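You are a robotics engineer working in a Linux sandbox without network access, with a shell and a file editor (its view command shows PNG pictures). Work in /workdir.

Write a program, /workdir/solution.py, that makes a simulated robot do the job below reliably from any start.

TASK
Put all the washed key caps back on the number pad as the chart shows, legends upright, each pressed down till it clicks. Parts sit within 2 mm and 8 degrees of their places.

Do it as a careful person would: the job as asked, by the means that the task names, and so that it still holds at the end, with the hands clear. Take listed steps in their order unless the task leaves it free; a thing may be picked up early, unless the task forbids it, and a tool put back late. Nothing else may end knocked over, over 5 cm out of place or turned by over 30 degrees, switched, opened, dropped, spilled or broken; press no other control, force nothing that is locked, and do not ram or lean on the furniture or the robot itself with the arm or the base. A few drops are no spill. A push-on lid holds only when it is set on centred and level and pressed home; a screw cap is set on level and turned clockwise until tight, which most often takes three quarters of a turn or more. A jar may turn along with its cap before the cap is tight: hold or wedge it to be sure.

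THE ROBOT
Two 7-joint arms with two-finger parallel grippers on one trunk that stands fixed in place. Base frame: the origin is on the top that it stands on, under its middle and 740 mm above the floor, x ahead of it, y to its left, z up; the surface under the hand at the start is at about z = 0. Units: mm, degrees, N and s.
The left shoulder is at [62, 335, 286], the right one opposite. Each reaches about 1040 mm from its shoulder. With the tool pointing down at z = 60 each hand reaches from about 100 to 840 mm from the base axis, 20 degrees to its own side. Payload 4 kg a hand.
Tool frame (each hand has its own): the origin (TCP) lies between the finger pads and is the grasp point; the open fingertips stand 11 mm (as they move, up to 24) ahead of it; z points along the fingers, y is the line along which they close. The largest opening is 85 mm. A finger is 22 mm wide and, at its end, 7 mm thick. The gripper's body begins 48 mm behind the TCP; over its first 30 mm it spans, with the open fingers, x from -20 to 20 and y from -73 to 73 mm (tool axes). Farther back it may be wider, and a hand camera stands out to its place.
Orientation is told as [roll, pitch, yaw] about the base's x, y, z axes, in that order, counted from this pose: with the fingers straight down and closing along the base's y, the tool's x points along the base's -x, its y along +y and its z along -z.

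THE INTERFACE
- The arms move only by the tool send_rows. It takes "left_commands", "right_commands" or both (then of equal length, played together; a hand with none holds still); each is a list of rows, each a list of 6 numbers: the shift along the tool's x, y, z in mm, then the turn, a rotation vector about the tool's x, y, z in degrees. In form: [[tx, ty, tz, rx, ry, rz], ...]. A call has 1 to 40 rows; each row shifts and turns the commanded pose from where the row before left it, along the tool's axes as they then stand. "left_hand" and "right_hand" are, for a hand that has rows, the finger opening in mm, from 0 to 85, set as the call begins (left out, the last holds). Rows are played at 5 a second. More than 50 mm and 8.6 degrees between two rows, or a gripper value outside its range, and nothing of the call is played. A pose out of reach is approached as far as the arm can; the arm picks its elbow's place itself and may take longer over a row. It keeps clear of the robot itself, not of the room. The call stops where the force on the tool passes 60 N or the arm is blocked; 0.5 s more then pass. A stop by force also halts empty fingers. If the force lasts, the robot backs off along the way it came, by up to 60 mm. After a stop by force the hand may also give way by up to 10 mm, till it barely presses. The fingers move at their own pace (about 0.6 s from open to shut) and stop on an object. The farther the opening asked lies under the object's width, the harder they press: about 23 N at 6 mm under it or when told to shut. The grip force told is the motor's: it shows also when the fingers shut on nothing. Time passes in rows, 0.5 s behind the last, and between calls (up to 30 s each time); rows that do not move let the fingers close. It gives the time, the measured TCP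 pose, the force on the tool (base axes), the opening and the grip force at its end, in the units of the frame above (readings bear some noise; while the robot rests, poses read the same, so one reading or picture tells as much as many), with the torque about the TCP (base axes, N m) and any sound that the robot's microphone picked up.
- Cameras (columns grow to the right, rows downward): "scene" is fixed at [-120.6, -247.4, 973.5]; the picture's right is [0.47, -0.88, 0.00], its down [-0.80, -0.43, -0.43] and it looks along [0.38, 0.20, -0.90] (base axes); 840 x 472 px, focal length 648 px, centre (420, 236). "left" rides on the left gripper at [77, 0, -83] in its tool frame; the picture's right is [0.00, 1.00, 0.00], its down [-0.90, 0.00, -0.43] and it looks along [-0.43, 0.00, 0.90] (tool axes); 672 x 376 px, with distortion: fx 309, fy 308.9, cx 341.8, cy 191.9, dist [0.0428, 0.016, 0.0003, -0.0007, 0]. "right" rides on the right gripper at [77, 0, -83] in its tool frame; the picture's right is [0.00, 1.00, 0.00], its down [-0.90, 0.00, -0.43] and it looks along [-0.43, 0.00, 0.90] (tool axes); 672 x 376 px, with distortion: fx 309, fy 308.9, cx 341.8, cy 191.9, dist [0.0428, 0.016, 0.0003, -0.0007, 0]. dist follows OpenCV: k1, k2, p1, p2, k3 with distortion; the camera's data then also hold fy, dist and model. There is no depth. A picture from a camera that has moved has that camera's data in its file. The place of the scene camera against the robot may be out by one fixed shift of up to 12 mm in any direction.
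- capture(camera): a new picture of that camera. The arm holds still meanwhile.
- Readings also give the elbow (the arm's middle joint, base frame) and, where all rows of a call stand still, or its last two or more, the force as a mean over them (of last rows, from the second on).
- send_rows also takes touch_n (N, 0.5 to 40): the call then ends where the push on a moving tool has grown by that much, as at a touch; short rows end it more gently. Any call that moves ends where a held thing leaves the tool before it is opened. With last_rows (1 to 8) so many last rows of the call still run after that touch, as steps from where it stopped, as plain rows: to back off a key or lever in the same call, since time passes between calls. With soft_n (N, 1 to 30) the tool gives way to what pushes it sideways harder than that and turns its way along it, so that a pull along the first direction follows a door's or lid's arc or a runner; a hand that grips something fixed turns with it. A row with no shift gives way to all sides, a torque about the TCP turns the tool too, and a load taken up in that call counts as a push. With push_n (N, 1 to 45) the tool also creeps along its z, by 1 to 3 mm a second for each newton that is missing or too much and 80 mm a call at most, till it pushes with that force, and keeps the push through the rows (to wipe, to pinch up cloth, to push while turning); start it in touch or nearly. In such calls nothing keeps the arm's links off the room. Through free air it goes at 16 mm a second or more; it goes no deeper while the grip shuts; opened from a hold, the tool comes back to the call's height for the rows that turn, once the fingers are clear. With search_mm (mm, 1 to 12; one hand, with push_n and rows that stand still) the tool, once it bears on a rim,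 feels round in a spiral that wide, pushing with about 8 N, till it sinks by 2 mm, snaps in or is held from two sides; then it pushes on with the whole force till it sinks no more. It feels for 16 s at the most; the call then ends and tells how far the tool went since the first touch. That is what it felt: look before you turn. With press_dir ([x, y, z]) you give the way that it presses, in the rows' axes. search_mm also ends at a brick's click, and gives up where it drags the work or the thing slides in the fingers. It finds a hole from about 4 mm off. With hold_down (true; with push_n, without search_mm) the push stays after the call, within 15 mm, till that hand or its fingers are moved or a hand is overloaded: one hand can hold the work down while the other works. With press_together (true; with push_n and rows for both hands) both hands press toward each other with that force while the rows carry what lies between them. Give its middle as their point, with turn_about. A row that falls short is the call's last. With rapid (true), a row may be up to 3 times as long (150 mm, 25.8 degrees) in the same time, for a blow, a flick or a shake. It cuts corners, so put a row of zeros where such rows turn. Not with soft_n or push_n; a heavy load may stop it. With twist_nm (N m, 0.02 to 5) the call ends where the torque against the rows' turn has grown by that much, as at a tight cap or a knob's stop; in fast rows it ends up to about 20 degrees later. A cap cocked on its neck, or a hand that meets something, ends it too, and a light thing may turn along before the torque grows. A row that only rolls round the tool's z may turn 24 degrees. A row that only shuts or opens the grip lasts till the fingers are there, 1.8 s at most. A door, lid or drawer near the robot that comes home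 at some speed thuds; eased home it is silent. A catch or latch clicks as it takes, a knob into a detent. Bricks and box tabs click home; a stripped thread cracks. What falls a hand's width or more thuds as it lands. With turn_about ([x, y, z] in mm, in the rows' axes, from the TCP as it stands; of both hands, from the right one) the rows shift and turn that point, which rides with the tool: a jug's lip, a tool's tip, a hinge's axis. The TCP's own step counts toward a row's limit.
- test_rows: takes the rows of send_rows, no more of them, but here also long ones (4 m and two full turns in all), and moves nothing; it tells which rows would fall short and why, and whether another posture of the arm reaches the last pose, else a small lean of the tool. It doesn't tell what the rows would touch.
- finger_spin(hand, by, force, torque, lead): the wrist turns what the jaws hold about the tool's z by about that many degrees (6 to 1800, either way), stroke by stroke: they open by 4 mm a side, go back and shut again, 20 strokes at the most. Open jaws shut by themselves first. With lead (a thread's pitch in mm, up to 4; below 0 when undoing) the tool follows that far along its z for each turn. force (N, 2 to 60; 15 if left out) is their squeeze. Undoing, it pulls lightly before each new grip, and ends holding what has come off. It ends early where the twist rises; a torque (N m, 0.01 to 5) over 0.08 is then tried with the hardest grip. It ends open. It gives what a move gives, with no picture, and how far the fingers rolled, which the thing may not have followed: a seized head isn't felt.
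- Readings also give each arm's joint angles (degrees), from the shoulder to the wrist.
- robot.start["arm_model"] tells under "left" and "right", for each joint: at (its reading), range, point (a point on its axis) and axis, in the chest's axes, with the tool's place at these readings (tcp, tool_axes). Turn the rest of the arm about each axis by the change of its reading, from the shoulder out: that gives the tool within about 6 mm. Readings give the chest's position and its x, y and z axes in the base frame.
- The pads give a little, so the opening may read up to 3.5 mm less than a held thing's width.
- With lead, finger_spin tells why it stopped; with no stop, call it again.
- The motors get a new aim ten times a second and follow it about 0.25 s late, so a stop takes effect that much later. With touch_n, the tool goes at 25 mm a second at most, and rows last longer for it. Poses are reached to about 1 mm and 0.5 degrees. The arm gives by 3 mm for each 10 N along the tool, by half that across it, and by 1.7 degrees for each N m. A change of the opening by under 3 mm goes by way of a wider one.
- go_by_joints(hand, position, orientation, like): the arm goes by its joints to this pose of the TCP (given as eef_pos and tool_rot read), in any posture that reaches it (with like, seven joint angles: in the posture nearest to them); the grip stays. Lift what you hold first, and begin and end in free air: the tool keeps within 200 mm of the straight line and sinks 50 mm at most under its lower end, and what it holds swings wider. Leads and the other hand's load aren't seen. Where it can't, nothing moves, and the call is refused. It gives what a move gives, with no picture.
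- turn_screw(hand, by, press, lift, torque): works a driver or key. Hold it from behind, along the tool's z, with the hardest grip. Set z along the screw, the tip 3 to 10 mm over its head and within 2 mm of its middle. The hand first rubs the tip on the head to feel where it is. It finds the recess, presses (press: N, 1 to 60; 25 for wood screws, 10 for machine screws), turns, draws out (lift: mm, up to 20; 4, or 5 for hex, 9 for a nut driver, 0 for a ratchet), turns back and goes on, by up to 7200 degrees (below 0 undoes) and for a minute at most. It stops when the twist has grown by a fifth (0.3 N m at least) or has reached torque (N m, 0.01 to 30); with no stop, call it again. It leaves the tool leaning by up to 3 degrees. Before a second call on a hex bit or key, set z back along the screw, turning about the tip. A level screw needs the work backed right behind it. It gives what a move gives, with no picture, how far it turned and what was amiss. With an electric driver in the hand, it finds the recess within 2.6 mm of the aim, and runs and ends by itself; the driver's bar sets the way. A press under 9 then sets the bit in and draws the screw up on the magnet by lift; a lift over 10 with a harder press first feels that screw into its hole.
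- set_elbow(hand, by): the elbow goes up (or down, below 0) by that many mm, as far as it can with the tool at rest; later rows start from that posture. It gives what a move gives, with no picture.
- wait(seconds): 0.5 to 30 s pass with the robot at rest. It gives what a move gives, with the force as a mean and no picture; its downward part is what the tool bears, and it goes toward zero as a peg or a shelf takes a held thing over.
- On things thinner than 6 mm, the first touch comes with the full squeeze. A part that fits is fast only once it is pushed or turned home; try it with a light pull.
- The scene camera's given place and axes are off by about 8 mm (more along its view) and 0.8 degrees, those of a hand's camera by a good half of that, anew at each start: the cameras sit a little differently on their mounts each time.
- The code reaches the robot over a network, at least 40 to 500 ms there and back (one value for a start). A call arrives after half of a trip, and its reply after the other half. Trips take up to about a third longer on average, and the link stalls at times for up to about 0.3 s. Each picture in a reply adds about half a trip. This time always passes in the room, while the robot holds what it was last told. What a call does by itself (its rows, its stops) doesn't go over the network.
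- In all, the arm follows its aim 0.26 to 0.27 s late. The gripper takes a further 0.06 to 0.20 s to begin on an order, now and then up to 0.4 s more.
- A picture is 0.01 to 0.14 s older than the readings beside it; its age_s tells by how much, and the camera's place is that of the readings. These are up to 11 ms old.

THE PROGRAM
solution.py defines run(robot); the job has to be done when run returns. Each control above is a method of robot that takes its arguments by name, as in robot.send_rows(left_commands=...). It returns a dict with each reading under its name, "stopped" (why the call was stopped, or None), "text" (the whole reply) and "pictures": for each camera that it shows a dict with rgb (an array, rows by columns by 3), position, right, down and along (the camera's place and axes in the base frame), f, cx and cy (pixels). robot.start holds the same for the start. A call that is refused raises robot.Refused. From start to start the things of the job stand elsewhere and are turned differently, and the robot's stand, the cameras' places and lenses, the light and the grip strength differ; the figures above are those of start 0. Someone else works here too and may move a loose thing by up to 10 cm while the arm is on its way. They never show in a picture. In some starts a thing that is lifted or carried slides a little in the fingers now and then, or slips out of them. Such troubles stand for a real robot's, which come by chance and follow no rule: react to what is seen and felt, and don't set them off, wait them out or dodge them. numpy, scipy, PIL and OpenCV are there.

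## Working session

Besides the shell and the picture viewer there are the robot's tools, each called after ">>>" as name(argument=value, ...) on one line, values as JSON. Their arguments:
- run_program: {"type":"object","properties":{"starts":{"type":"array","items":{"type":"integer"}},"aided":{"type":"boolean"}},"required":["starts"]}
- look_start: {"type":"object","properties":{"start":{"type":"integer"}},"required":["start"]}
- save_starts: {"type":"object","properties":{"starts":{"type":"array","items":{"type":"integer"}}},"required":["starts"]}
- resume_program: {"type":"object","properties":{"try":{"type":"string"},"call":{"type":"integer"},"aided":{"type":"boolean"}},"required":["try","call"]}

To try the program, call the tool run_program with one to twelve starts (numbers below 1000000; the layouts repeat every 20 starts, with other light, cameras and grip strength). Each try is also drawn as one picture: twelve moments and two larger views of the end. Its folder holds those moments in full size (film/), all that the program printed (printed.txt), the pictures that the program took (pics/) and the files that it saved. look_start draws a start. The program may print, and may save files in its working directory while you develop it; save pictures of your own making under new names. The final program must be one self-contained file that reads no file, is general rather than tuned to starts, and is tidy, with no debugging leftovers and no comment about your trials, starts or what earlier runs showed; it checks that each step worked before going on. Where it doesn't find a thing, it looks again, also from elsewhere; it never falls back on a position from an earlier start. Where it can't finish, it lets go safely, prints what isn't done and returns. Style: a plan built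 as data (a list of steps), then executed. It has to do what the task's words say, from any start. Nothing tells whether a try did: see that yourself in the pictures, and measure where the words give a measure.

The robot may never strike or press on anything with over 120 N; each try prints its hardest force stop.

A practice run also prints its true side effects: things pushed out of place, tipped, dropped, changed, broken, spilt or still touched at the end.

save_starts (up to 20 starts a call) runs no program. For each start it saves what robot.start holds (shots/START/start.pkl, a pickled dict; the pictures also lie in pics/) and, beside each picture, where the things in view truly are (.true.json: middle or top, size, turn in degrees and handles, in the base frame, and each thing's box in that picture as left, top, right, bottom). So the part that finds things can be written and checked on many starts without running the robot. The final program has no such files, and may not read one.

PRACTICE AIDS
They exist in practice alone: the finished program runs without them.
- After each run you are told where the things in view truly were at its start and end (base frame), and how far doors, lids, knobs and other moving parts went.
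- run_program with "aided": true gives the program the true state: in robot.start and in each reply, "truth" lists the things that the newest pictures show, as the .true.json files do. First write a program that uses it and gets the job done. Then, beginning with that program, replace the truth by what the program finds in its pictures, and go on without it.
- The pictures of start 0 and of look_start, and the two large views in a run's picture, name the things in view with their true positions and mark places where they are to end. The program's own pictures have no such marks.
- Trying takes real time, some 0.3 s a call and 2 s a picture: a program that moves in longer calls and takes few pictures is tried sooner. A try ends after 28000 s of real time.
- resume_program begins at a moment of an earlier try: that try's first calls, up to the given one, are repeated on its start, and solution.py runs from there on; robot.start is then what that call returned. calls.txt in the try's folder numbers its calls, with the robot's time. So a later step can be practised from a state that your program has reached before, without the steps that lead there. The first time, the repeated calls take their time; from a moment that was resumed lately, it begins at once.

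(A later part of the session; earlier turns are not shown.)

```bash
cd /workdir && cat parts/40_cap.py
```

```text
# ---------------------------------------------------------------- the caps

CAP_TOP = 9.0
SKIRT = -1.0        # the height of the body's lower face in the cap's frame
SKIRT_HALF, TOP_HALF, STEM_HALF = 9.0, 7.8, 3.5
ROUNDING = 0.2      # edges show this far inside their faces' planes
LEGEND_SCALE = 3


class Solid:
    """A block with a rectangular top and bottom."""

    def __init__(self, low_half, high_half, low, high):
        signs = np.array([(1, -1), (1, 1), (-1, 1), (-1, -1)])
        self.corners = np.vstack([np.column_stack([signs * low_half, [low] * 4]),
                                  np.column_stack([signs * high_half, [high] * 4])])
        self.faces = np.array([[i, (i + 1) % 4, (i + 1) % 4 + 4, i + 4] for i in range(4)]
                              + [[4, 5, 6, 7], [3, 2, 1, 0]])
        a, b, c, _ = self.corners[self.faces.T]
        self.normals = unit(np.cross(b - a, c - b))
        self.offsets = np.sum(self.normals * a, 1)

    def distance(self, points):
        return (points @ self.normals.T - self.offsets).max(-1)

    def hides(self, points, eyes):
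        """For each eye and point, whether the block lies between them."""
        start = points @ self.normals.T - self.offsets + 2 * ROUNDING
        rate = (eyes[..., None, :] - points) @ self.normals.T
        at = -start / np.where(np.abs(rate) < 1e-9, 1e-9, rate)
        return np.where(rate < 0, at, 0).max(-1) < np.where(rate < 0, 1, at).min(-1)

    def edges(self, spacing, faces):
        """Points along the edges of some faces, with each edge's direction and both its normals."""
        for i, j in itertools.combinations(range(6), 2):
            ends = np.intersect1d(self.faces[i], self.faces[j])
            if len(ends) == 2 and i in faces and j in faces:
                a, b = self.corners[ends]
                length = np.linalg.norm(b - a)
                count = round((length - 2) / spacing)
                for step in 1 + (np.arange(count) + 0.5) * (length - 2) / count:
                    yield a + step * unit(b - a), unit(b - a), self.normals[i], self.normals[j]


class Shape:
    """A cap's body and stem."""

    def __init__(self, name, extra):
        self.name = name
        self.half, self.top_half = SKIRT_HALF + np.array(extra), TOP_HALF + np.array(extra)
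        self.body = Solid(self.half, self.top_half, SKIRT, CAP_TOP)
        self.stem = Solid([STEM_HALF] * 2, [STEM_HALF] * 2, -CAP_TOP, SKIRT)
        self.corners = np.vstack([self.body.corners, self.stem.corners[:4]])
        edges = [*self.body.edges(2.2, range(6)), *self.stem.edges(2.2, (0, 1, 2, 3, 5))]
        self.points, self.along, self.left, self.right = map(np.array, zip(*edges))
        self.points -= ROUNDING * (self.left + self.right)
        self.symmetry = 2 if any(extra) else 4
        x, y = (np.arange(-n, n + 1) / LEGEND_SCALE for n in np.floor((self.top_half - 0.6) * LEGEND_SCALE))
        self.face = np.stack([*np.meshgrid(x, -y), np.full((len(y), len(x)), CAP_TOP)], -1)

    def visible(self, eyes):
        """Which edge points show from eyes in the cap's frame."""
        sight = unit(eyes[..., None, :] - self.points)
        facing = np.maximum(np.sum(sight * self.left, -1), np.sum(sight * self.right, -1)) > 0.12
        return facing & ~self.body.hides(self.points, eyes) & ~self.stem.hides(self.points, eyes)

    @cached_property
    def rests(self):
        """The turns in which it can lie on a level surface, all but for their yaw.

        It stands on its stem, lies on its top, and for each side leans on the skirt or lies on that side.
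        """
        on_side = 90 + np.degrees(np.arctan2(SKIRT_HALF - TOP_HALF, CAP_TOP - SKIRT))
        out = [np.eye(3), turn(X, 180)]
        for axis, half in zip((Y, X, -Y, -X), np.tile(self.half, 2)):
            on_skirt = np.degrees(np.arctan2(SKIRT + CAP_TOP - 0.4, half - STEM_HALF + 0.3))
            out += [turn(axis, on_skirt), turn(axis, on_side)]
        return np.array(out)

    def resting_turns(self, step=6):
        """Its resting turns at every yaw that makes a difference."""
        return np.concatenate([turn(Z, np.arange(0, 360 / (self.symmetry if i < 2 else 1), step)) @ rest
                               for i, rest in enumerate(self.rests[:2 + 8 // self.symmetry])])

    def any_turns(self, step=15):
        """All its turns that look different, about so many degrees apart."""
        out = []
        for tilt in range(0, 181, step):
            count = max(round(360 / self.symmetry / step * np.sin(np.radians(tilt))), 1)
            for spin in np.arange(count) * 360 / self.symmetry / count:
                out.append(turn(Z, np.arange(0, 360, step)) @ turn(X, tilt) @ turn(Z, spin))
        return np.concatenate(out)

    def height(self, rotations):
        """How high its middle lies over the surface that it rests on."""
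        return -(rotations[..., 2, :] @ self.corners.T).min(-1)


SHAPES = {name: Shape(name, extra) for name, extra in
          (("square", (0, 0)), ("wide", (PITCH / 2, 0)), ("tall", (0, PITCH / 2)))}


@dataclass(eq=False)
class Cap:
    """A cap as it was seen. Its name, and with it the way its legend points, may be unknown."""
    shape: Shape
    pose: np.ndarray
    name: str = None
    match: float = 0.0      # how well the legend matches
    share: float = 0.0      # how much of its edges the pictures bear out
    stem: float = 0.0       # the same for the stem alone
    score: float = 0.0      # all the evidence, to compare guesses

    @property
    def centre(self):
        return self.pose[:3, 3]

    @property
    def likely(self):
        return self.share > 0.3 if self.name else self.score > 6 and self.share > 0.5

    @property
    def sure(self):
        """Other things have a cap's outline too; only its legend or its stem tells it from them."""
        return self.likely and (self.name is not None or self.stem > 0.31)

    def corners(self, grown=1.0):
        return apply(self.pose, self.shape.corners * grown)

    def box(self):
        return Box(self.pose, np.array([*self.shape.half, CAP_TOP]))

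    def moved(self, by):
        return replace(self, pose=by @ self.pose)


def edge_pixels(view, shape, placed):
    """For poses of a cap: its edge points' pixels, direction numbers and lengths as seen."""
    points = apply(placed, shape.points)
    pixels = view.project(points)
    step = view.project(apply(placed, shape.points + shape.along)) - pixels
    direction = np.rint(np.arctan2(step[..., 0], -step[..., 1]) / np.pi * DIRECTIONS).astype(int) % DIRECTIONS
    shows = shape.visible(apply(inverse(placed), view.eye[None])[..., 0, :]) & view.clear(pixels)
    return pixels, direction, shows * np.minimum(np.linalg.norm(step, axis=-1) / view.scale(points), 1)


def search_cap(views, shape, rotations, places, resting=True):
    """For each turn, its best score and pose; resting places lie under the cap, others in its middle."""
    lifts = np.outer(shape.height(rotations) * resting, Z)
    middle = places.mean(0) + lifts
    total = np.zeros((len(rotations), len(places)), np.float32)
    for view in views:
        pixels, direction, length = edge_pixels(view, shape, pose(rotations, middle))
        shifts = view.project(places + lifts.mean(0)) - view.project(middle.mean(0))
        reach = int(np.abs(shifts).max()) + 2
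        if reach > 150 or not length.any():
            continue
        low = np.floor(pixels[length > 0].min(0)).astype(int) - reach
        size = (np.ceil(pixels[length > 0].max(0)).astype(int) + reach + 4 - low) // 2 * 2
        cut = np.float32([[1, 0, -low[0]], [0, 1, -low[1]]])
        maps = np.array([cv2.GaussianBlur(np.float32(cv2.warpAffine(plane, cut, size)) / 255 - 0.2, None,
                                          0.55 * view.scale(middle[0])) for plane in view.edges])
        halves = np.array([[maps[:, i::2, j::2] for j in (0, 1)] for i in (0, 1)])
        windows = np.lib.stride_tricks.sliding_window_view(halves, (reach + 1,) * 2, (3, 4))
        corner, odd = np.divmod(np.rint(pixels).astype(int) - low - reach, 2)
        for i, shown in enumerate(length > 0):
            stack = windows[(*odd[i, shown].T[::-1], direction[i, shown], *corner[i, shown].T[::-1])]
            scores = np.tensordot(np.float32(length[i, shown]), stack, 1)
            total[i] += pixel_values(scores, (shifts[None] + reach) / 2)[0]
    return total.max(1) / len(views), pose(rotations, places[total.argmax(1)] + lifts)


def edge_marks(view, shape, placed, reach):
    """Measures a cap's edges within reach (mm) of where the pose puts them."""
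    shows = shape.visible(apply(inverse(placed), view.eye[None])[0])
    reach = np.clip(round(reach * view.scale(placed[:3, 3]) * 4) / 4, 1.25, 10)
    outward, along = (part @ placed[:3, :3].T for part in (shape.left + shape.right, shape.along))
    pixels, normals, steps, fall = edge_profiles(view, view.rgb, apply(placed, shape.points), outward, along, reach)
    change = np.sqrt(np.mean(fall ** 2, -1)) / (pixel_values(view.gray, pixels[:, None]) + 25)
    offset, strength = peak_offsets(steps, change * np.exp(-0.3 * (steps / reach) ** 2))
    weights = shows * view.clear(pixels) * strength / (strength + 0.04)
    return Marks(view, shape.points, pixels + offset[:, None] * normals, normals, weights)


# ---------------------------------------------------------------- the legends

@cache
def legends():
    """For each cap, where its top is lighter (above 0) or darker than its ground."""
    ink = np.frombuffer(zlib.decompress(base64.b64decode(LEGEND_INK)), np.uint8).astype(np.float32) / 7
    out = {}
    for name, key in KEYS.items():
        rows, columns, _ = SHAPES[key.shape].face.shape
        out[name] = ink[:rows * columns].reshape(rows, columns) * (1 if key.colour == "blue" else -1)
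        ink = ink[rows * columns:]
    return out


def strokes(image):
    """What is left of a picture of a cap's top when broad shadows are taken out."""
    return image - cv2.GaussianBlur(image, None, 1.3 * LEGEND_SCALE, borderType=cv2.BORDER_REFLECT)


def top_face(view, shape, placed):
    """A cap's top as the picture shows it, its blur along x and y, and how squarely it is seen."""
    points = apply(placed, shape.face.reshape(-1, 3)).reshape(shape.face.shape)
    pixels = view.project(points)
    stretch = np.array([np.linalg.norm(np.diff(pixels, axis=k), axis=-1).mean() for k in (1, 0)])
    blur = np.sqrt(np.clip((0.75 / (stretch + 1e-6)) ** 2 - 1.1, 0.1, 50))
    facing = unit(view.eye - points.mean((0, 1))) @ placed[:3, 2]
    return pixel_values(view.gray, pixels), blur, max(facing - 0.3, 0) * (view.clear(pixels).mean() > 0.85)


def legend_matches(views, cap, options):
    """How well the cap's top matches each legend and quarter turn; also how well it shows."""
    total, shown = np.zeros(len(options)), 0.0
    for view in views:
        face, blur, weight = top_face(view, cap.shape, cap.pose)
        if weight > 0:
            shown += weight
            face = np.pad(strokes(np.log(np.maximum(face[2:-2, 2:-2], 0) + 10)), 4)
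            for i, (name, quarter) in enumerate(options):
                ink = cv2.GaussianBlur(np.rot90(legends()[name], quarter).copy(), None, blur[0], sigmaY=blur[1])
                ink = np.pad(strokes(ink[2:-2, 2:-2]), 2)
                total[i] += weight * cv2.matchTemplate(face, ink, cv2.TM_CCOEFF_NORMED).max()
    return total / max(shown, 1e-6), shown


def read_legend(views, cap):
    """The cap with its name and its true turn, if its legend is plain; also how well its top shows."""
    options = [(name, quarter) for name in KEYS for quarter in range(4)
               if np.rot90(legends()[name], quarter).shape == cap.shape.face.shape[:2]]
    matches, shown = legend_matches(views, cap, options)
    second, match = np.sort(matches)[-2:]
    if match < 0.7 or match - second < 0.25 * (1 - match) + 0.01 or shown < 0.15:
        return replace(cap, name=None, match=match), shown
    name, quarter = options[matches.argmax()]
    return Cap(SHAPES[KEYS[name].shape], cap.pose @ pose(turn(Z, 90 * quarter)), name, match), shown


def legend_marks(view, name, placed):
    """Measures where the strokes of a legend lie, from the shades along them."""
    shape = SHAPES[KEYS[name].shape]
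    _, blur, weight = top_face(view, shape, placed)
    ink = cv2.GaussianBlur(legends()[name], None, blur[0], sigmaY=blur[1])
    near = cv2.dilate(np.abs(ink), np.ones((3, 3))) > 0.15
    near[[0, 1, -2, -1]] = near[:, [0, 1, -2, -1]] = False
    local, ink = shape.face[near], ink[near]
    pixels = view.project(apply(placed, local))
    shade, *around = pixel_values(view.gray, pixels + np.array([(0, 0), *np.eye(2), *-np.eye(2)])[:, None] / 2)
    slope = np.subtract(around[:2], around[2:]).T
    light = np.column_stack([np.ones(len(ink)), local[:, :2], local[:, :2] ** 2])
    terms = np.hstack([light, ink[:, None] * light[:, :3]])
    expected, blank = (part @ np.linalg.lstsq(part, shade, rcond=None)[0] for part in (terms, light))
    size = np.linalg.norm(slope, axis=1) + 1e-3
    offset = np.clip((expected - shade) / size, -2, 2)
    likeness = np.std(expected - blank) / (np.std(shade - blank) + 1e-3)
    weights = 30 * weight * (likeness > 0.5) * view.clear(pixels) * size ** 2 / np.sum(size ** 2)
    return Marks(view, local, pixels + offset[:, None] * unit(slope), unit(slope), weights)


def fit_cap(views, cap, spread, axes=np.eye(3)):
    """Fits the cap's pose to its edges and its legend, and weighs the evidence for it."""
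    def measure(placed, reach):
        marks = [edge_marks(view, cap.shape, placed, reach) for view in views]
        return marks + [legend_marks(view, cap.name, placed) for view in views if cap.name]

    start = cap.pose
    placed = align(measure, start, near_pose(start, spread, axes), (1.5, 1.0, 0.6, 0.4))
    cap, shown = read_legend(views, replace(cap, pose=placed))
    if cap.name:
        prior = near_pose(start @ inverse(placed) @ cap.pose, spread, axes)
        cap.pose = align(measure, cap.pose, prior, (0.6, 0.4))
    found, whole = np.zeros((2, len(cap.shape.points)))
    for view in views:
        pixels, direction, length = edge_pixels(view, cap.shape, cap.pose)
        column, row = np.rint(pixels.T * (length > 0)).astype(int)
        found += length * view.edges[direction, row, column] / 255
        whole += length
    stem = cap.shape.points[:, 2] < SKIRT - 0.5
    cap.share, cap.stem = found.sum() / (whole.sum() + 1e-3), found[stem].sum() / (whole[stem].sum() + 6)
    cap.score = np.sum(found - 0.3 * whole) / len(views) + 30 * (cap.match - 0.65) * min(2 * shown / len(views), 1)
    return cap


def distinct(shape, scores, poses, count):
    """The best few poses that differ clearly from each other."""
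    chosen = []
    for placed in poses[np.argsort(-scores)[:150]]:
        corners = apply(placed, shape.corners)
        if all(np.linalg.norm(corners[:, None] - other, axis=-1).min(1).max() > 4 for _, other in chosen):
            chosen.append((placed, corners))
    return [placed for placed, _ in chosen[:count]]


def cap_guesses(views, place, shapes, surfaces):
    """Caps that may explain the pictures, resting near the place on surfaces at the given heights."""
    found = []
    for shape in shapes:
        span = np.arange(-13.0, 14) if shape.name == "square" else np.arange(-20.0, 21)
        places = grid(span + place[0], span + place[1], surfaces)
        scores, poses = search_cap(views, shape, shape.resting_turns(), places)
        for placed in distinct(shape, scores, poses, 3):
            found.append(fit_cap(views, Cap(shape, placed), (3, 3, 2, 3, 3, 10)))
    return found


def leaning_guesses(views, place, shapes):
    """Caps that may explain the pictures, near the place and at any slant."""
    found, span = [], np.arange(-12, 12.1, 1.5)
    for shape in shapes:
        places = grid(span, span, span[3:-3]) + place
        scores, poses = search_cap(views, shape, shape.any_turns(), places, resting=False)
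        for placed in distinct(shape, scores, poses, 8):
            found.append(fit_cap(views, Cap(shape, placed), (3, 3, 3, 15, 15, 15)))
    return found


def settled(cap, surfaces):
    """The cap exactly at rest on one of the surfaces, if that is about how it was seen."""
    ups = cap.shape.rests[:, 2] @ cap.pose[:3, :3].T
    up = ups[ups[:, 2].argmax()]
    level = replace(cap, pose=turned_towards(cap.pose, up, Z, cap.centre))
    gaps = np.subtract(surfaces, level.corners()[:, 2].min())
    gap = gaps[np.abs(gaps).argmin()]
    return level.moved(pose(position=gap * Z)) if angle_between(up, Z) < 3 and abs(gap) < 1.8 else cap


def find_again(view, cap, approach):
    """The cap where one more picture shows it, if it still lies about as it did.

    One picture tells little about its distance, so it is kept at its depth along the fingers' approach.
    """
    span = np.arange(-6, 6.1, 0.5)
    rotations = turn(Z, np.arange(-12, 13, 3)) @ cap.pose[:3, :3]
    scores, poses = search_cap([view], cap.shape, rotations, grid(span, span, (0,)) + cap.centre, resting=False)
    fits = [fit_cap([view], replace(cap, pose=placed), (3, 3, 0.15, 0.5, 0.5, 5))
            for placed in (cap.pose, poses[scores.argmax()])]
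    seen = same_cap(max(fits, key=lambda fit: fit.score), cap)
    sight = unit(seen.centre - view.eye)
    return seen.moved(pose(position=sight * ((cap.centre - seen.centre) @ approach) / (sight @ approach)))


def find_in_hand(view, tool, cap):
    """A held cap where its own hand's camera shows it. It may have slid or turned between the fingers.

    One picture tells little about its distance, so it is kept near its depth in the fingers.
    """
    axes = tool[:3, :3]
    firm = fit_cap([view], cap, (1.5, 0.5, 0.35, 0.7, 2, 1), axes)
    places = cap.centre + np.outer(np.arange(-9, 9.1, 0.5), axes[:, 0])
    rotations = turn(axes[:, 1], np.arange(-32, 33, 4)) @ cap.pose[:3, :3]
    scores, poses = search_cap([view], cap.shape, rotations, places, resting=False)
    slid = [fit_cap([view], replace(cap, pose=placed), (3, 0.5, 0.35, 0.7, 6, 1), axes)
            for placed in [cap.pose, *distinct(cap.shape, scores, poses, 2)]]
    return same_cap(max([firm, *slid], key=lambda fit: fit.score + 2 * (fit is firm)), cap)


def same_cap(seen, known):
    """The cap as it is seen now, provided that it is the known one."""
    if seen.name and known.name and (seen.name != known.name or turn_between(seen.pose, known.pose) > 45):
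        raise Trouble(f"the cap taken for {known.name} now reads {seen.name}")
    if seen.share < (0.3 if seen.name else 0.45):
        raise Trouble("the cap isn't where it was")
    if seen.name and not known.name:
        quarters = seen.pose @ pose(turn(Z, np.arange(0, 360, 90)))
        return replace(known, pose=quarters[turn_between(known.pose, quarters).argmin()])
    return replace(known, pose=seen.pose)
```

```bash
cd /workdir && cat parts/50_table.py parts/55_pad.py; cat mains/dev.py; cat ev.sh
```

```text
# ---------------------------------------------------------------- the table

CELL = 2.0
ORIGIN = np.array([-60.0, -760.0])
CELLS = grid(range(380), range(700)).reshape(380, 700, 2) * CELL + ORIGIN
MAT_HEIGHT = 13.0


def at_height(cells, height):
    return np.concatenate([cells, np.full(cells.shape[:-1] + (1,), height)], -1)


def cell_values(plan, points):
    index = np.clip(np.rint((points[..., :2] - ORIGIN) / CELL), 0, np.subtract(plan.shape[:2], 1)).astype(int)
    return plan[index[..., 0], index[..., 1]]


def disc(radius):
    return cv2.getStructuringElement(cv2.MORPH_ELLIPSE, (2 * round(radius / CELL) + 1,) * 2)


def depth_inside(mask):
    return cv2.distanceTransform(np.uint8(mask), cv2.DIST_L2, 5) * CELL


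def from_above(views, height, image_of, share, cells=CELLS):
    """Lays a picture made from each view on the level plane at that height.

    Gives for each cell the value that this share of the views stay under, or NaN if none sees it.
    """
    points, layers = at_height(cells, height), []
    for view in views:
        layer = view.sample(points, np.float32(image_of(view)))
        layer[~view.overlooks(points)] = np.nan
        layers.append(layer)
    index = np.rint(np.maximum(np.isfinite(layers).sum(0) - 1, 0) * share).astype(int)
    return np.take_along_axis(np.sort(layers, 0), index[None], 0)[0]


def peaks(plan, radius, least):
    return (plan == cv2.dilate(plan, disc(radius))) & (plan > least)


def greenness(view):
    red, green, blue = cv2.split(cv2.GaussianBlur(view.rgb, None, 0.7) + 10)
    return np.log(green / np.maximum(red, 0.9 * blue))


def find_mats(views):
    """The green drying mats, and the places on them that lie farthest from holes and edges."""
    green = np.uint8(from_above(views, MAT_HEIGHT, greenness, 0.2) > 0.12)
    solid = cv2.morphologyEx(cv2.morphologyEx(green, cv2.MORPH_CLOSE, disc(8)), cv2.MORPH_OPEN, disc(22))
    count, labels = cv2.connectedComponents(solid)
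    mats = []
    for label in range(1, count):
        centre, size, angle = cv2.minAreaRect(np.float32(CELLS[labels == label]))
        half = np.array([size[0] + CELL, size[1] + CELL, MAT_HEIGHT]) / 2
        mats.append(Box(pose(turn(Z, angle), [*centre, MAT_HEIGHT / 2]), half))
    shade = from_above(views, MAT_HEIGHT, lambda view: view.gray / cv2.medianBlur(np.uint8(view.gray) | 1, 31), 0.3)
    room = cv2.GaussianBlur(depth_inside(green & solid & (shade > 0.62)), None, 1)
    return mats, at_height(CELLS[peaks(room, 16, 15)], MAT_HEIGHT)


def find_blobs(views, pad, cells=CELLS):
    """Places off the pad where the pictures show edges in more than one direction, as at a cap."""
    def cornerness(view):
        xx, xy, yy = view.slopes
        wanted = np.uint8((greenness(view) < 0.08) & (view.covered == 0))
        cv2.fillConvexPoly(wanted, view.outline(pad.corners()), 0)
        weight = cv2.erode(wanted, np.ones((3, 3))) * (xx + yy) / ((xx + yy) ** 2 + 0.045 ** 4)
        blur = 5 * view.focal[0] / max(view.eye[2] - 13, 130)
        xx, xy, yy = (cv2.GaussianBlur(part * weight, None, blur) for part in (xx, xy, yy))
        return (xx + yy) / 2 - np.hypot((xx - yy) / 2, xy)

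    plan = cv2.GaussianBlur(np.nan_to_num(from_above(views, 13, cornerness, 0.6, cells)), None, 1)
    found = peaks(plan, 10, 0.055)
    return at_height(cells[found], 13)[np.argsort(-plan[found])]


def find_floor(views, low_things):
    """The cells that bear the given low things, or the bare table round them: grained, but without edges."""
    def grain(view):
        tones = np.log(view.gray + 25)
        fine = cv2.GaussianBlur(tones, None, 1.0) - cv2.GaussianBlur(tones, None, 2.0)
        return cv2.GaussianBlur(np.abs(fine), None, 3)

    aside = np.min([thing.aside(at_height(CELLS, 0)) for thing in low_things], 0)
    ring = (aside > 15) & (aside < 60)
    edges = from_above(views, 0, lambda v: cv2.dilate(np.sqrt(v.slopes[0] + v.slopes[2]), np.ones((3, 3))), 0.6)
    grains = from_above(views, 0, grain, 0.5)
    glare = from_above(views, 0, lambda view: view.gray, 0.6) > 235
    bare = (edges < 0.018 + 1.2 * np.nanmedian(edges[ring])) & (glare | (grains > 0.4 * np.nanmedian(grains[ring])))
    _, labels = cv2.connectedComponents(cv2.morphologyEx(np.uint8(bare), cv2.MORPH_OPEN, disc(4)), connectivity=4)
    return np.isin(labels, labels[(aside < 20) & (labels > 0)]) | (aside < 14)


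def without_specks(floor):
    """The floor with the gaps filled that caps and shadows leave in it."""
    floor = cv2.morphologyEx(np.uint8(floor), cv2.MORPH_CLOSE, disc(6))
    _, gaps, sizes, _ = cv2.connectedComponentsWithStats(1 - floor, connectivity=4)
    return (floor > 0) | (sizes[gaps, cv2.CC_STAT_AREA] * CELL ** 2 < 6000)


def standing_free(floor, points):
    """For each point, the share of its surroundings that is floor."""
    ring = turn(Z, np.arange(0, 360, 15)) @ (30 * X)
    return cell_values(floor, points[..., None, :] + ring).mean(-1)


# ---------------------------------------------------------------- the pad

RIM = 5.9           # half the width of a seat's white rim
RIM_HEIGHT = 15.4   # the pad's frame lies on the rims, in the middle of the seats
SEATED = 1.7        # how high over the rims the middle of a cap lies once it has clicked
SEATS = {name: np.array([(key.column - 1.5) * PITCH, (2 - key.row) * PITCH, 0]) for name, key in KEYS.items()}
SHADES = {"cream": 1.0, "grey": 0.6, "blue": 0.2}


def rim_marks(view, placed, names, reach):
    """Measures those outer edges of the seats' rims that stand against the dark plate.

    Also tells which marks should have shown. There are twelve for each seat.
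    """
    seat, side, step = grid(range(len(names)), range(4), (-3.5, 0, 3.5)).T
    outward = np.array([X, Y, -X, -Y])[side.astype(int)]
    along = np.cross(Z, outward)
    local = np.array([SEATS[name] for name in names])[seat.astype(int)] + RIM * outward + step[:, None] * along
    points, outward, along = apply(placed, local), outward @ placed[:3, :3].T, along @ placed[:3, :3].T
    pixels, normals, steps, fall = edge_profiles(view, view.gray, points, outward, along, reach)
    offset, strength = peak_offsets(steps, fall)
    wanted = (np.sum((view.eye - points) * outward, 1) < 0) & view.clear(pixels)
    found = wanted & (strength > max(12, 0.3 * np.percentile(strength, 75)))
    return Marks(view, local, pixels + (offset - view.glow)[:, None] * normals, normals, 1.0 * found), wanted


@dataclass
class Pad:
    """The number pad, and the names of the caps that are on it."""
    pose: np.ndarray
    seated: list = field(default_factory=list)

    @property
    def centre(self):
        return self.pose[:3, 3]

    @property
    def free(self):
        return [name for name in KEYS if name not in self.seated]

    def cap(self, name, height=SEATED):
        """The cap on or over its seat."""
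        return Cap(SHAPES[KEYS[name].shape], self.pose @ pose(position=SEATS[name] + height * Z), name)

    def bears(self, cap):
        """Whether the cap sits the right way round in its own seat, clicked or not."""
        own = self.cap(cap.name, SEATED + 1)
        return np.linalg.norm(cap.centre - own.centre) < 3 and turn_between(cap.pose, own.pose) < 15

    def clashes(self, cap):
        """Whether the cap would reach into the pad or into a seated cap."""
        core = apply(cap.pose, cap.shape.body.corners * (0.6, 0.6, 1))
        return cap.name in self.seated or any(part.distance(core).min() < -2.5 for part in self.boxes())

    def body(self, top=2.5):
        return box(self.pose, (-42.5, -52.5, -RIM_HEIGHT), (42.5, 61.5, top))

    def boxes(self):
        rims, lamp_bar = box(self.pose, (-35, -44, -5), (35, 44, 0)), box(self.pose, (-42.5, 49, -5), (42.5, 61.5, 2.5))
        return [self.body(-2.5), rims, lamp_bar] + [self.cap(name).box() for name in self.seated]

    def patterns(self):
        """How it looks from above, a pixel a mm, at the height of the rims and of the caps' tops."""
        local = np.stack(np.meshgrid(*[np.arange(-70, 70.1)] * 2), -1)
        plate = np.maximum(np.abs(local[..., 0]) - 40, np.abs(local[..., 1] - 4) - 56)
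        rims, tops, keys = np.zeros((3, *plate.shape), np.float32)
        for name in self.free:
            rims += np.exp(-((np.abs(local - SEATS[name][:2]).max(-1) - 4.9) / 1.6) ** 2)
        for name in self.seated:
            cap, off = self.cap(name), local - SEATS[name][:2]
            ink = pixel_values(legends()[name], (off - cap.shape.face[0, 0, :2]) * [LEGEND_SCALE, -LEGEND_SCALE])
            tops += np.all(np.abs(off) < cap.shape.top_half, -1) * (SHADES[KEYS[name].colour] + 0.6 * ink)
            keys += np.all(np.abs(off) < cap.shape.half + 0.5, -1)
        bare = (plate < 0) & (keys == 0)
        rims[(plate > 8) & (plate < 13)] = 0.1
        rims[bare] -= rims.sum() / bare.sum()
        tops[keys > 0] -= tops.sum() / max(keys.sum(), 1)
        share = len(self.seated) / len(KEYS)
        return [(RIM_HEIGHT, rims, 1 - share), (RIM_HEIGHT + SEATED + CAP_TOP, tops, share)]

    def sightings(self, view, radius):
        """For yaws all round: how well the picture shows the pad within the radius of where it was, and its pose."""
        cells = np.stack(np.meshgrid(*[np.arange(-radius - 70, radius + 70.1)] * 2), -1) + self.centre[:2]
        layers = []
        for height, pattern, weight in self.patterns():
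            if weight:
                points = at_height(cells, height)
                plan = np.log(np.maximum(view.sample(points), 0) + 10)
                plan[~view.clear(view.project(points))] = np.median(plan)
                layers.append((plan, pattern, weight))
        found = []
        for yaw in range(0, 360, 3):
            spin, scores = cv2.getRotationMatrix2D((70, 70), -yaw, 1), 0
            for plan, pattern, weight in layers:
                turned = cv2.warpAffine(pattern, spin, (141, 141))
                scores += weight * cv2.matchTemplate(plan, turned, cv2.TM_CCOEFF_NORMED)
            _, score, _, (i, j) = cv2.minMaxLoc(scores)
            found.append((score, pose(turn(Z, yaw), [*cells[j + 70, i + 70], RIM_HEIGHT])))
        return found

    def spot(self, view, radius):
        """The best of the sightings."""
        return max(self.sightings(view, radius), key=lambda sighting: sighting[0])

    def rim_marks(self, view, reach):
        view = view.behind(self.cap(name).corners(1.12) for name in self.seated)
        return rim_marks(view, self.pose, self.free, reach)

    def marks(self, view, reach):
        """Measures the free seats' rims, and the top edges and the legends of the seated caps."""
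        found = [self.rim_marks(view, reach)[0]] if self.free else []
        for cap in map(self.cap, self.seated):
            edges = edge_marks(view, cap.shape, cap.pose, min(reach / 2, 1.5))
            edges.weights *= (edges.local[:, 2] > CAP_TOP - 0.5) * (0.1 if reach > 2 else 0.02)
            legend = legend_marks(view, cap.name, cap.pose)
            legend.weights *= 0.3
            found += [replace(marks, local=marks.local + SEATS[cap.name] + SEATED * Z) for marks in (edges, legend)]
        return found

    def check(self, views):
        """For each seat that shows: whether it looks as it should, empty or with its cap on and upright."""
        out, good, wanted = {}, 0, 0
        for view in views if self.free else []:
            marks, shown = self.rim_marks(view, 1.5)
            good += ((np.abs(marks.misses(self.pose)) < 0.8) & (marks.weights > 0)).reshape(-1, 12).sum(1)
            wanted += shown.reshape(-1, 12).sum(1)
            out = {name: good[i] > 0.6 * wanted[i] for i, name in enumerate(self.free) if wanted[i] >= 3}
        for name in self.seated:
            match, shown = legend_matches(views, self.cap(name), [(name, 0)])
            if shown > 0.15:
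                out[name] = match[0] > 0.6
        return out

    def littered(self, view):
        """The free seats round which something bright hides the dark plate."""
        view = view.behind(self.cap(name).corners(1.12) for name in self.seated)
        light = view.rgb.max(2)
        keys = apply(self.pose, grid(range(-38, 39), range(-47, 48), (0,)))
        white = np.percentile(view.sample(keys[None], light), 95)
        lanes = grid(np.linspace(-PITCH / 2, PITCH / 2, 9), np.linspace(-PITCH / 2, PITCH / 2, 9), (-2.5,))
        lanes = lanes[np.abs(lanes).max(1) > 9]
        pixels = view.project(apply(self.pose, np.array(list(SEATS.values()))[:, None] + lanes))
        bright = np.sum(view.clear(pixels) & (pixel_values(light, pixels) > 0.52 * white), 1)
        return {name for name, count in zip(SEATS, bright) if count > 3 and name in self.free}

    def track(self, views):
        """Fits the pose to the pictures, for the pad stands loose. Tells whether they bear it out."""
        def measure(placed, reach):
            return [marks for view in views for marks in Pad(placed, self.seated).marks(view, reach)]

        for attempt in range(len(views) + 1):
            start = self.spot(views[attempt - 1], 30)[1] if attempt else self.pose
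            start = shifted(start, (RIM_HEIGHT - start[2, 3]) * Z)
            start = turned_towards(start, start[:3, 2], Z, start[:3, 3])
            placed = align(measure, start, near_pose(start, (10, 10, 0.25, 0.02, 0.02, 10)), (4, 3, 2, 1.5, 1.5))
            right = list(Pad(placed, self.seated).check(views).values())
            if sum(right) >= max(5, 0.74 * len(right)):
                self.pose = placed
                return True
        return False


def calibrate_camera(views, pad):
    """From views all round the empty pad: its pose, the error in the camera's given place, and its glow."""
    seats = np.array(list(SEATS.values()))
    ahead = max(CAMERA_ERRORS, key=lambda by: sum(pad.spot(view.advanced(by), 35)[0] for view in views[::3]))
    views = [view.advanced(ahead) for view in views]
    by_yaw = zip(*(pad.sightings(view, 35) for view in views))
    spotted = max(by_yaw, key=lambda sightings: sum(score for score, _ in sightings))
    guess = max(spotted, key=lambda found: found[0])[1]
    seen = np.array([view.project(apply(placed, seats)) for view, (_, placed) in zip(views, spotted)])

    def place(values):
        for view in views:
            view.pose = view.given @ twist(values[3:9])
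        return guess @ pose(turn(Z, values[2]), [*values[:2], 0])

    def seat_errors(values):
        placed = apply(place([*values, 0, 0, 0]), seats)
        return np.ravel([view.project(placed) for view in views] - seen)

    def rim_errors(values, found):
        placed = place(values)
        return [(marks.misses(placed) + values[9])[marks.weights > 0] for marks in found]

    values = np.append(least_squares(seat_errors, [0, 0, 0, 0, 0, ahead], loss="soft_l1", f_scale=1.5).x, [0, 0, 0, 0])
    spread = np.array([30, 30, 30, 6, 6, 8, 1, 1, 1, 1])
    for reach in (5, 4, 3, 2, 1.5, 1.5):
        placed = place(values)
        found = [rim_marks(view, placed, list(KEYS), reach)[0] for view in views]
        values = least_squares(lambda v: np.concatenate(rim_errors(v, found) + [0.3 * v / spread]),
                               values, loss="soft_l1", f_scale=0.3).x
    for view in views:
        view.glow = values[9]
    agreeing = sum(np.sum(np.abs(errors) < 0.8) > 60 for errors in rim_errors(values, found))
    if agreeing < 4 or sum(Pad(place(values)).check(views).values()) < len(KEYS) - 2:
        raise Trouble("the pictures of the pad don't agree")
    return place(values), twist(values[3:9]), values[9]

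import pickle, time, traceback, builtins, functools
np.set_printoptions(suppress=True,linewidth=250,precision=2)
KEPT=[]; _LOG=[]; _S={}
def log(*a):
    if not _LOG: _LOG.append(open('log.txt','w')); _LOG.append(time.time())
    builtins.print(f'[{time.time()-_LOG[1]:.0f}]',*a,file=_LOG[0],flush=True)
def pack(x):
    if isinstance(x,View): return ('view',{k:v for k,v in x.__dict__.items() if k in('given','pose','focal','centre','lens','glow','n','side')},cv2.imencode('.png',x.covered)[1])
    if isinstance(x,Cap): return ('cap',x.shape.name,x.pose,x.name,x.match,x.share,x.stem,x.score)
    if isinstance(x,Pad): return ('pad',x.pose.copy(),list(x.seated))
    if isinstance(x,(list,tuple)): return [pack(y) for y in x]
    return x
def keep(tag,*things): KEPT.append((tag,_S['spy'].n,*pack(things)))
def dump(): pickle.dump(KEPT,open('log.pkl','wb'))
class Spy:
    def __init__(s,robot): s._r=robot; s.start=robot.start; s.Refused=robot.Refused; s.n=0; s.seen=set()
    def __getattr__(s,name):
        f=getattr(s._r,name)
        def call(**k):
            t=time.time()
            try: r=f(**k)
            except s.Refused as e: log('  REFUSED',name,e); raise
            s.n+=1; s.last=r
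            if (name,tuple(sorted(r))) not in s.seen: s.seen.add((name,tuple(sorted(r)))); log('  keys',name,[x for x in r if not x.startswith(('left_','right_'))])
            if name!='capture':
                h=k.get('hand') or ('left' if 'left_commands' in k else 'right'); rows=k.get(h+'_commands')
                o=' '.join(f'{a[-4:]}={b:.3g}' for a,b in k.items() if a not in('hand','left_commands','right_commands','position','orientation','like'))
                txt=[l[:160] for l in r['text'].split('\n') if l and not any(l.startswith(x) for x in('left_','right_','chest','clock','left joints allow','right joints allow','stopped in row'))]
                dj=f" dj {np.abs(np.array(r[h+'_joint angles'])-k['like']).max():.0f}" if 'like' in k else ''
                st=r['stopped'] or ''; st='TOUCH' if 'changed by as much' in st else st[:200]
                log(f"  #{s.n} {name[:4]} {h[0]} {len(rows) if rows else ''} {o} t={r['clock']} {time.time()-t:.1f}s",np.array(r[h+'_eef_pos']),np.array(r[h+'_tool_rot']),'F',np.array(r[h+'_wrist_force']),'gap',r[h+'_finger_gap'],st,dj,'|'.join(txt)[:400])
            return r
        return call
def cs(c): return f"{c.name} {c.shape.name} {c.centre.round(1)} tilt {tilt_of(c.pose):.1f} m {c.match:.2f} sh {c.share:.2f} st {c.stem:.2f} sc {c.score:.1f}"
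def watch(owner,name,after=None,before=None):
    f=owner[name] if isinstance(owner,dict) else getattr(owner,name)
    @functools.wraps(f)
    def g(*a,**k):
        t=time.process_time(); b=before(*a,**k) if before else None
        r=f(*a,**k); _S['cpu']=time.process_time()-t; _S['b']=b
        if after: after(r,*a,**k)
        return r
    owner.__setitem__(name,g) if isinstance(owner,dict) else setattr(owner,name,g)
def delta(a,b,axes=np.eye(3)): return (untwist(pose(a[:3,:3]@b[:3,:3].T,a[:3,3]-b[:3,3]))@np.kron(np.eye(2),axes)).round(1)
def instrument():
    G=globals()
    def pr(*a):
        import sys
        if sys.exc_info()[0] not in (None,Trouble): log(traceback.format_exc())
        log('PRINT',*a); dump() if 'is on' in a[0] else builtins.print(*a)
    G['print']=pr
    watch(Arm,'look',lambda v,arm:v.__dict__.update(n=_S['spy'].n,side=arm.side))
    for n in 'draw_back find_pad feel_level calibrate survey examine pick lay insert press check_pad go_on reach_seat set_down put_back withdraw'.split():
        watch(Job,n,before=lambda j,*a,n=n:log('STEP',n,f'#{_S["spy"].n}',*[(x.place.round(),x.cap and x.cap.name) if isinstance(x,Errand) else getattr(x,'side',x) for x in a]) if not(n=='examine' and (a[0] not in j.errands or not j.pad.free)) else None)
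    watch(Arm,'set_level',lambda r,arm,e:log(' level',arm.side,round(e,2)))
    watch(G,'calibrate_camera',lambda r,v,p:(log(' cal',len(v),untwist(r[0]),untwist(r[1]),round(r[2],2)),keep('cal',v,r[0])))
    watch(Pad,'spot',lambda r,p,v,rad:log(' spot',rad,round(r[0],2),untwist(r[1]).round(1),f"{_S['cpu']:.1f}s") if rad!=35 or not _S.get('c') else None)
    def tr(r,p,vs):
        c=p.check(vs); log(' track',r,delta(p.pose,_S['b']),f'{sum(c.values())}/{len(c)}',[n for n in c if not c[n]],f"{_S['cpu']:.1f}s"); keep('track',vs,p,r)
    watch(Pad,'track',tr,lambda p,vs:p.pose.copy())
    watch(Job,'overview',lambda r,j:keep('survey',r,j.pad))
    watch(Job,'survey',lambda r,j:(log(' survey',len(j.mats),len(j.spots),[(*e.place[:2].astype(int).tolist(),round(float(standing_free(j.room.floor,e.place)),2)) for e in j.errands],f"{_S['cpu']:.1f}s"),keep('floor',np.packbits(j.room.floor),[e.place for e in j.errands],j.spots)))
    watch(Job,'identify',lambda r,j,e:(log(' identify',len(r[1]),cs(r[0]),f"{_S['cpu']:.1f}s"),keep('identify',r[1],r[0],e.place,j.pad)))
    watch(Job,'choose_grip',lambda g,j,e:g and log(' grip',g.arm.side,'straight' if g.straight else 'SLANT','lean',round(lean_of(e.cap.pose@g.hold)),'hold',g.hold[:3,3].round(1),'open',g.opening,'hover',g.hover,'cost',round(g.cost,1),'neighbours',[c.name for c in e.neighbours],f"{_S['cpu']:.1f}s"))
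    watch(G,'find_again',lambda r,v,c,a:log(' again',delta(r.pose,c.pose)),lambda v,c,a:keep('again',v,c))
    watch(G,'find_in_hand',lambda r,v,t,c:(log(' inhand',delta(r.pose,c.pose,t[:3,:3]),'held',(inverse(t)@r.pose)[:3,3].round(1),f"{_S['cpu']:.1f}s"),keep('held',r)),lambda v,t,c:keep('inhand',v,t,c))
    watch(G,'same_cap',before=lambda s,k:log('  seen',cs(s)))
    watch(Arm,'lower',lambda r,arm,tool,*a,**k:log(' lower',round(r,2),'miss',(arm.tool[:2,3]-tool[:2,3]).round(2)))
_run=run
def run(robot):
    _S['spy']=Spy(robot); instrument()
    try: _run(_S['spy'])
    except Exception: log(traceback.format_exc()); builtins.print(traceback.format_exc()[-600:])
    log('END cpu',round(time.process_time())); dump()
#!/bin/bash
for r in "$@"; do echo; echo == $r; grep -E 'PRINT|REFUSED|identify|grip |survey |cal |Traceback|Error|STEP (go_on|set_down|put_back|reach_seat)' $r/log.txt | cut -c1-150 | awk '/is on\./{printf "%s%s ", $1,$3; next} /identify/{ if ($4!="None") next; if ($(NF-5)<0.5) {printf "x"; next}} /straight/{next} /SLANT/{printf "(slant %s) ",$6; next} / cal /{next} /go_on/{next} {print}' ; done
```

```bash
cd /workdir && ls runs | tail -30; grep -n -B14 -A6 "met something" runs/023_start117/log.txt | cut -c1-260 | head -80
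```

```text
019_start9
020_start11
020_start12
020_start5
021_start0
021_start1
021_start47
021_start68
021_start70
021_start74
022_start68
022_start77
022_start78
022_start79
022_start83
022_start91
022_start93
022_start96
023_start100
023_start102
023_start104
023_start105
023_start106
023_start107
023_start108
023_start109
023_start112
023_start115
023_start117
023_start118
902-[1396]   #642 go_b l   t=1788.6 1.4s [ 359.8 -220.   110.6] [  0.1 -14.9  89.8] F [-0.2  0.5  0.6] gap 85.2   dj 2 
903-[1396]   #643 go_b l   t=1789.7 0.5s [ 398.6 -201.4  133.4] [  0.1 -14.9  90.1] F [ 0.3 -0.1  0.8] gap 85.2   dj 1 
904-[1398]   #645 go_b l   t=1793.4 1.3s [ 417.  -156.9  145.1] [ -0.1   0.1 134.8] F [ 0.7 -0.2  0.3] gap 85.2   dj 0 
905-[1400]  identify 4 None square [ 395.1 -139.3    8.8] tilt 96.8 m 0.00 sh 0.65 st 0.50 sc 15.1 2.1s
906-[1405]  grip left SLANT lean 16 hold [-22.4   0.   -1.3] open 25.0 hover 50 cost 8.0 neighbours [] 3.3s
907-[1405] STEP pick #646 (array([ 395., -139.,    9.]), None)
908-[1407]   #647 send l 3 hand=25 t=1800.2 2.0s [ 417.4 -156.8  145. ] [ -0.1   0.  134.8] F [ 1.1  0.  -0.4] gap 24.8   
909-[1408]   #648 go_b l   t=1802.8 1.0s [ 396.8 -139.9  131.5] [ -0.3  15.6 152.8] F [ 0.2  0.4 -0.5] gap 24.8   dj 1 
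910-[1408]   #649 go_b l   t=1804.2 0.5s [ 396.  -139.9   81.5] [ -0.3  15.6 153.3] F [ 0.2  0.6 -0.2] gap 24.8   dj 0 
911-[1409]   seen None square [ 395.2 -139.2    8.8] tilt 96.8 m 0.00 sh 0.79 st 0.40 sc 18.0
912-[1409]  again [ 0.   0.1 -0.   0.  -0.1 -0.3]
913-[1410]   keys send_rows ['stopped', 'text', 'clock', "left joints allow a turn about the tool's z of", 'chest position', 'chest axes', 'stopped in row 14 (left hand)', 'pictures']
914-[1410]   #651 send l 16 ch_n=3 t=1808.1 1.4s [ 396.8 -139.6   39. ] [ -0.3  15.7 152.8] F [0.  1.1 0.3] gap 24.8 TOUCH  
915-[1410]  lower 7.24 miss [0.43 0.25]
916:[1410] PRINT Trouble in the step pick: the fingers met something on their way down.
917-[1410] STEP examine #651 (array([ 395., -139.,    9.]), None)
918-[1411]   #652 send l 2  t=1809.4 0.6s [ 395.4 -139.6   81.8] [ -0.2  15.7 152.8] F [ 0.8  0.4 -0.1] gap 24.8   
919-[1412]   #653 go_b l   t=1811.2 0.7s [ 361.1 -116.    75.6] [ -0.2   0.1 150.1] F [0.  1.2 0.7] gap 24.8   dj 1 
920-[1413]   #654 send l 3 hand=85 t=1813.2 0.7s [ 361.1 -116.1   75.6] [ -0.2   0.1 150.2] F [ 0.1 -0.2 -0.2] gap 85.0   
921-[1415]   #656 go_b l   t=1817.7 1.5s [ 360.3 -110.3  110.8] [-0.2  0.1 90. ] F [-0.2 -0.9 -1.2] gap 85.0   dj 0 
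922-[1416]   #657 go_b l   t=1821.3 1.3s [ 393.  -143.2   65.4] [  0.  -14.9  15.2] F [-0.7 -0.2 -0.7] gap 85.0   dj 2 
```

```bash
cd /workdir && grep -n -B12 -A8 "met something" runs/022_start79/log.txt | cut -c1-260 | head -80
```

```text
376-[670]   #254 go_b l   t=756.6 3.3s [ 402.4 -140.8  115.2] [  0.  -15.   29.9] F [-0.2 -0.9 -0.2] gap 84.8   dj 2 
377-[671]   #255 go_b l   t=757.9 0.9s [ 401.9 -140.7   65.6] [  0.1 -15.   30. ] F [0.2 0.8 0.5] gap 84.8   dj 1 
378-[673]  identify 2 * square [ 401.3 -142.5    9. ] tilt 0.0 m 0.92 sh 0.76 st 0.00 sc 27.2 1.1s
379-[673]  grip left straight lean 0 hold [ 0.   0.  28.7] open 25.0 hover 50 cost -7.2 neighbours [] 0.3s
380-[673] STEP pick #256 (array([ 401., -142.,    9.]), '*')
381-[675]   #257 send l 3 hand=25 t=761.6 1.5s [ 402.1 -140.6   66. ] [  0. -15.  30.] F [0.5 0.  0.3] gap 25.4   
382-[677]   #258 go_b l   t=765.6 2.1s [ 401.2 -142.3   87.8] [  0.1  -0.2 -11. ] F [-0.2 -0.5  0.3] gap 25.4   dj 2 
383-[678]   seen * square [ 401.  -142.6    9. ] tilt 0.0 m 0.96 sh 0.80 st 0.00 sc 26.4
384-[678]  again [-0.2 -0.1 -0.   0.  -0.  -0.5]
385-[680]   keys send_rows ['stopped', 'text', 'clock', "left joints allow a turn about the tool's z of", 'chest position', 'chest axes', 'stopped in row 16 (left hand)', 'pictures']
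386-[680]   #260 send l 16 ch_n=3 t=770.2 2.4s [ 401.4 -143.2   43. ] [  0.1  -0.2 -11.5] F [0.  0.2 1.5] gap 25.4 TOUCH  
387-[680]  lower 4.8 miss [ 0.38 -0.63]
388:[680] PRINT Trouble in the step pick: the fingers met something on their way down.
389-[680] STEP examine #260 (array([ 401., -142.,    9.]), '*')
390-[681]   #261 send l 1  t=771.2 0.8s [ 400.7 -141.5   77.9] [  0.   -0.2 -11.5] F [0.6 1.3 0.3] gap 25.4   
391-[682]   #262 go_b l   t=772.7 0.7s [ 416.3 -139.2   58.6] [ 0.2 -0.2 -0.1] F [-0.3  0.   0.4] gap 25.4   dj 1 
392-[683]   #263 send l 3 hand=85 t=774.5 0.8s [ 416.7 -139.4   59.5] [-0.1  0.1 -0.2] F [-0.2 -1.   0.5] gap 84.8   
393-[687]   #265 go_b l   t=781.0 2.8s [ 359.3 -220.3  110.4] [ 0.1  0.1 90. ] F [-0.1 -0.2 -0.2] gap 84.8   dj 0 
394-[689]   #266 go_b l   t=784.4 1.7s [ 376.4 -130.7   79.4] [ -0.1 -14.9 150.2] F [-0.8  0.5 -0.4] gap 84.8   dj 1 
395-[690]  identify 2 * square [ 401.1 -143.2    9. ] tilt 0.0 m 0.93 sh 0.72 st 0.00 sc 26.1 1.1s
396-[703]  grip right SLANT lean 38 hold [ 0.  16.7 21.2] open 22.0 hover 50 cost 6.9 neighbours ['6'] 4.9s
--
773-[1169]   #537 go_b r   t=1531.0 3.1s [ 360.  -330.2  110.4] [  -0.1  -14.9 -150. ] F [ 0.4 -0.7  0.6] gap 84.9   dj 1 
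774-[1170]   #538 go_b r   t=1532.4 0.5s [ 397.5 -275.4   63.2] [   0.   -15.  -149.9] F [-0.2  0.1 -0.9] gap 84.9   dj 1 
775-[1171]  identify 3 5 square [ 389.4 -279.5    8.8] tilt 96.8 m 0.90 sh 0.67 st 0.59 sc 16.2 1.7s
776-[1174]  grip right SLANT lean 1 hold [ 0.  24.   4.8] open 25.0 hover 50 cost 7.0 neighbours [] 2.4s
777-[1174] STEP pick #539 (array([ 389., -279.,    9.]), '5')
778-[1176]   #540 send r 3 hand=25 t=1537.8 1.9s [ 397.6 -275.5   62.9] [  -0.1  -14.9 -149.9] F [ 0.2  0.4 -0.5] gap 25.1   
779-[1177]   #541 go_b r   t=1539.7 1.0s [ 397.2 -277.2   83. ] [  -0.1    0.7 -162.4] F [0.4 0.6 1. ] gap 25.1   dj 1 
780-[1178]   seen None square [ 390.3 -279.2    8.8] tilt 96.8 m 0.00 sh 0.75 st 0.40 sc 17.3
781-[1178]  again [0.9 0.3 0.  0.1 0.  1. ]
782-[1179]   keys send_rows ['stopped', 'text', 'clock', "right joints allow a turn about the tool's z of", 'chest position', 'chest axes', 'stopped in row 11 (right hand)', 'pictures']
783-[1179]   #543 send r 14 ch_n=3 t=1543.1 1.3s [ 397.5 -277.4   41.8] [  -0.1    0.6 -161.5] F [-1.  -0.5  0.7] gap 25.1 TOUCH  
784-[1179]  lower 9.16 miss [-0.07 -0.53]
785:[1179] PRINT Trouble in the step pick: the fingers met something on their way down.
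786-[1179] STEP examine #543 (array([ 389., -279.,    9.]), '5')
787-[1180]   #544 send r 1  t=1544.1 0.6s [ 397.  -277.8   76.1] [  -0.1    0.8 -161.5] F [0.8 0.3 1.3] gap 25.1   
788-[1180]   #545 go_b r   t=1545.2 0.5s [ 384.1 -281.3   66. ] [   0.2   -0.1 -165.1] F [ 0.1  0.8 -0.1] gap 25.1   dj 0 
789-[1181]   #546 send r 3 hand=85 t=1547.2 0.8s [ 383.8 -281.5   65.8] [   0.2   -0.1 -165.1] F [ 0.5  0.5 -0.3] gap 85.2   
790-[1185]   #548 go_b r   t=1554.6 2.9s [ 394.5 -281.5  116.2] [ -0.1   0.  -45.1] F [-0.2 -0.3 -0.3] gap 85.2   dj 2 
791-[1185]   #549 go_b r   t=1556.3 0.7s [ 394.5 -282.3   65.5] [  0.2   0.1 -29.9] F [-0.6  0.  -0.8] gap 85.2   dj 2 
792-[1189]   #551 go_b r   t=1564.2 3.0s [ 360.2 -329.9  110.9] [   0.   -14.9 -150. ] F [-0.8 -0.3 -0.6] gap 85.2   dj 0 
793-[1190]   #552 go_b r   t=1565.6 0.7s [ 398.1 -275.3   64.7] [   0.1  -15.1 -149.9] F [-0.4  0.5 -0.1] gap 85.2   dj 1 
```

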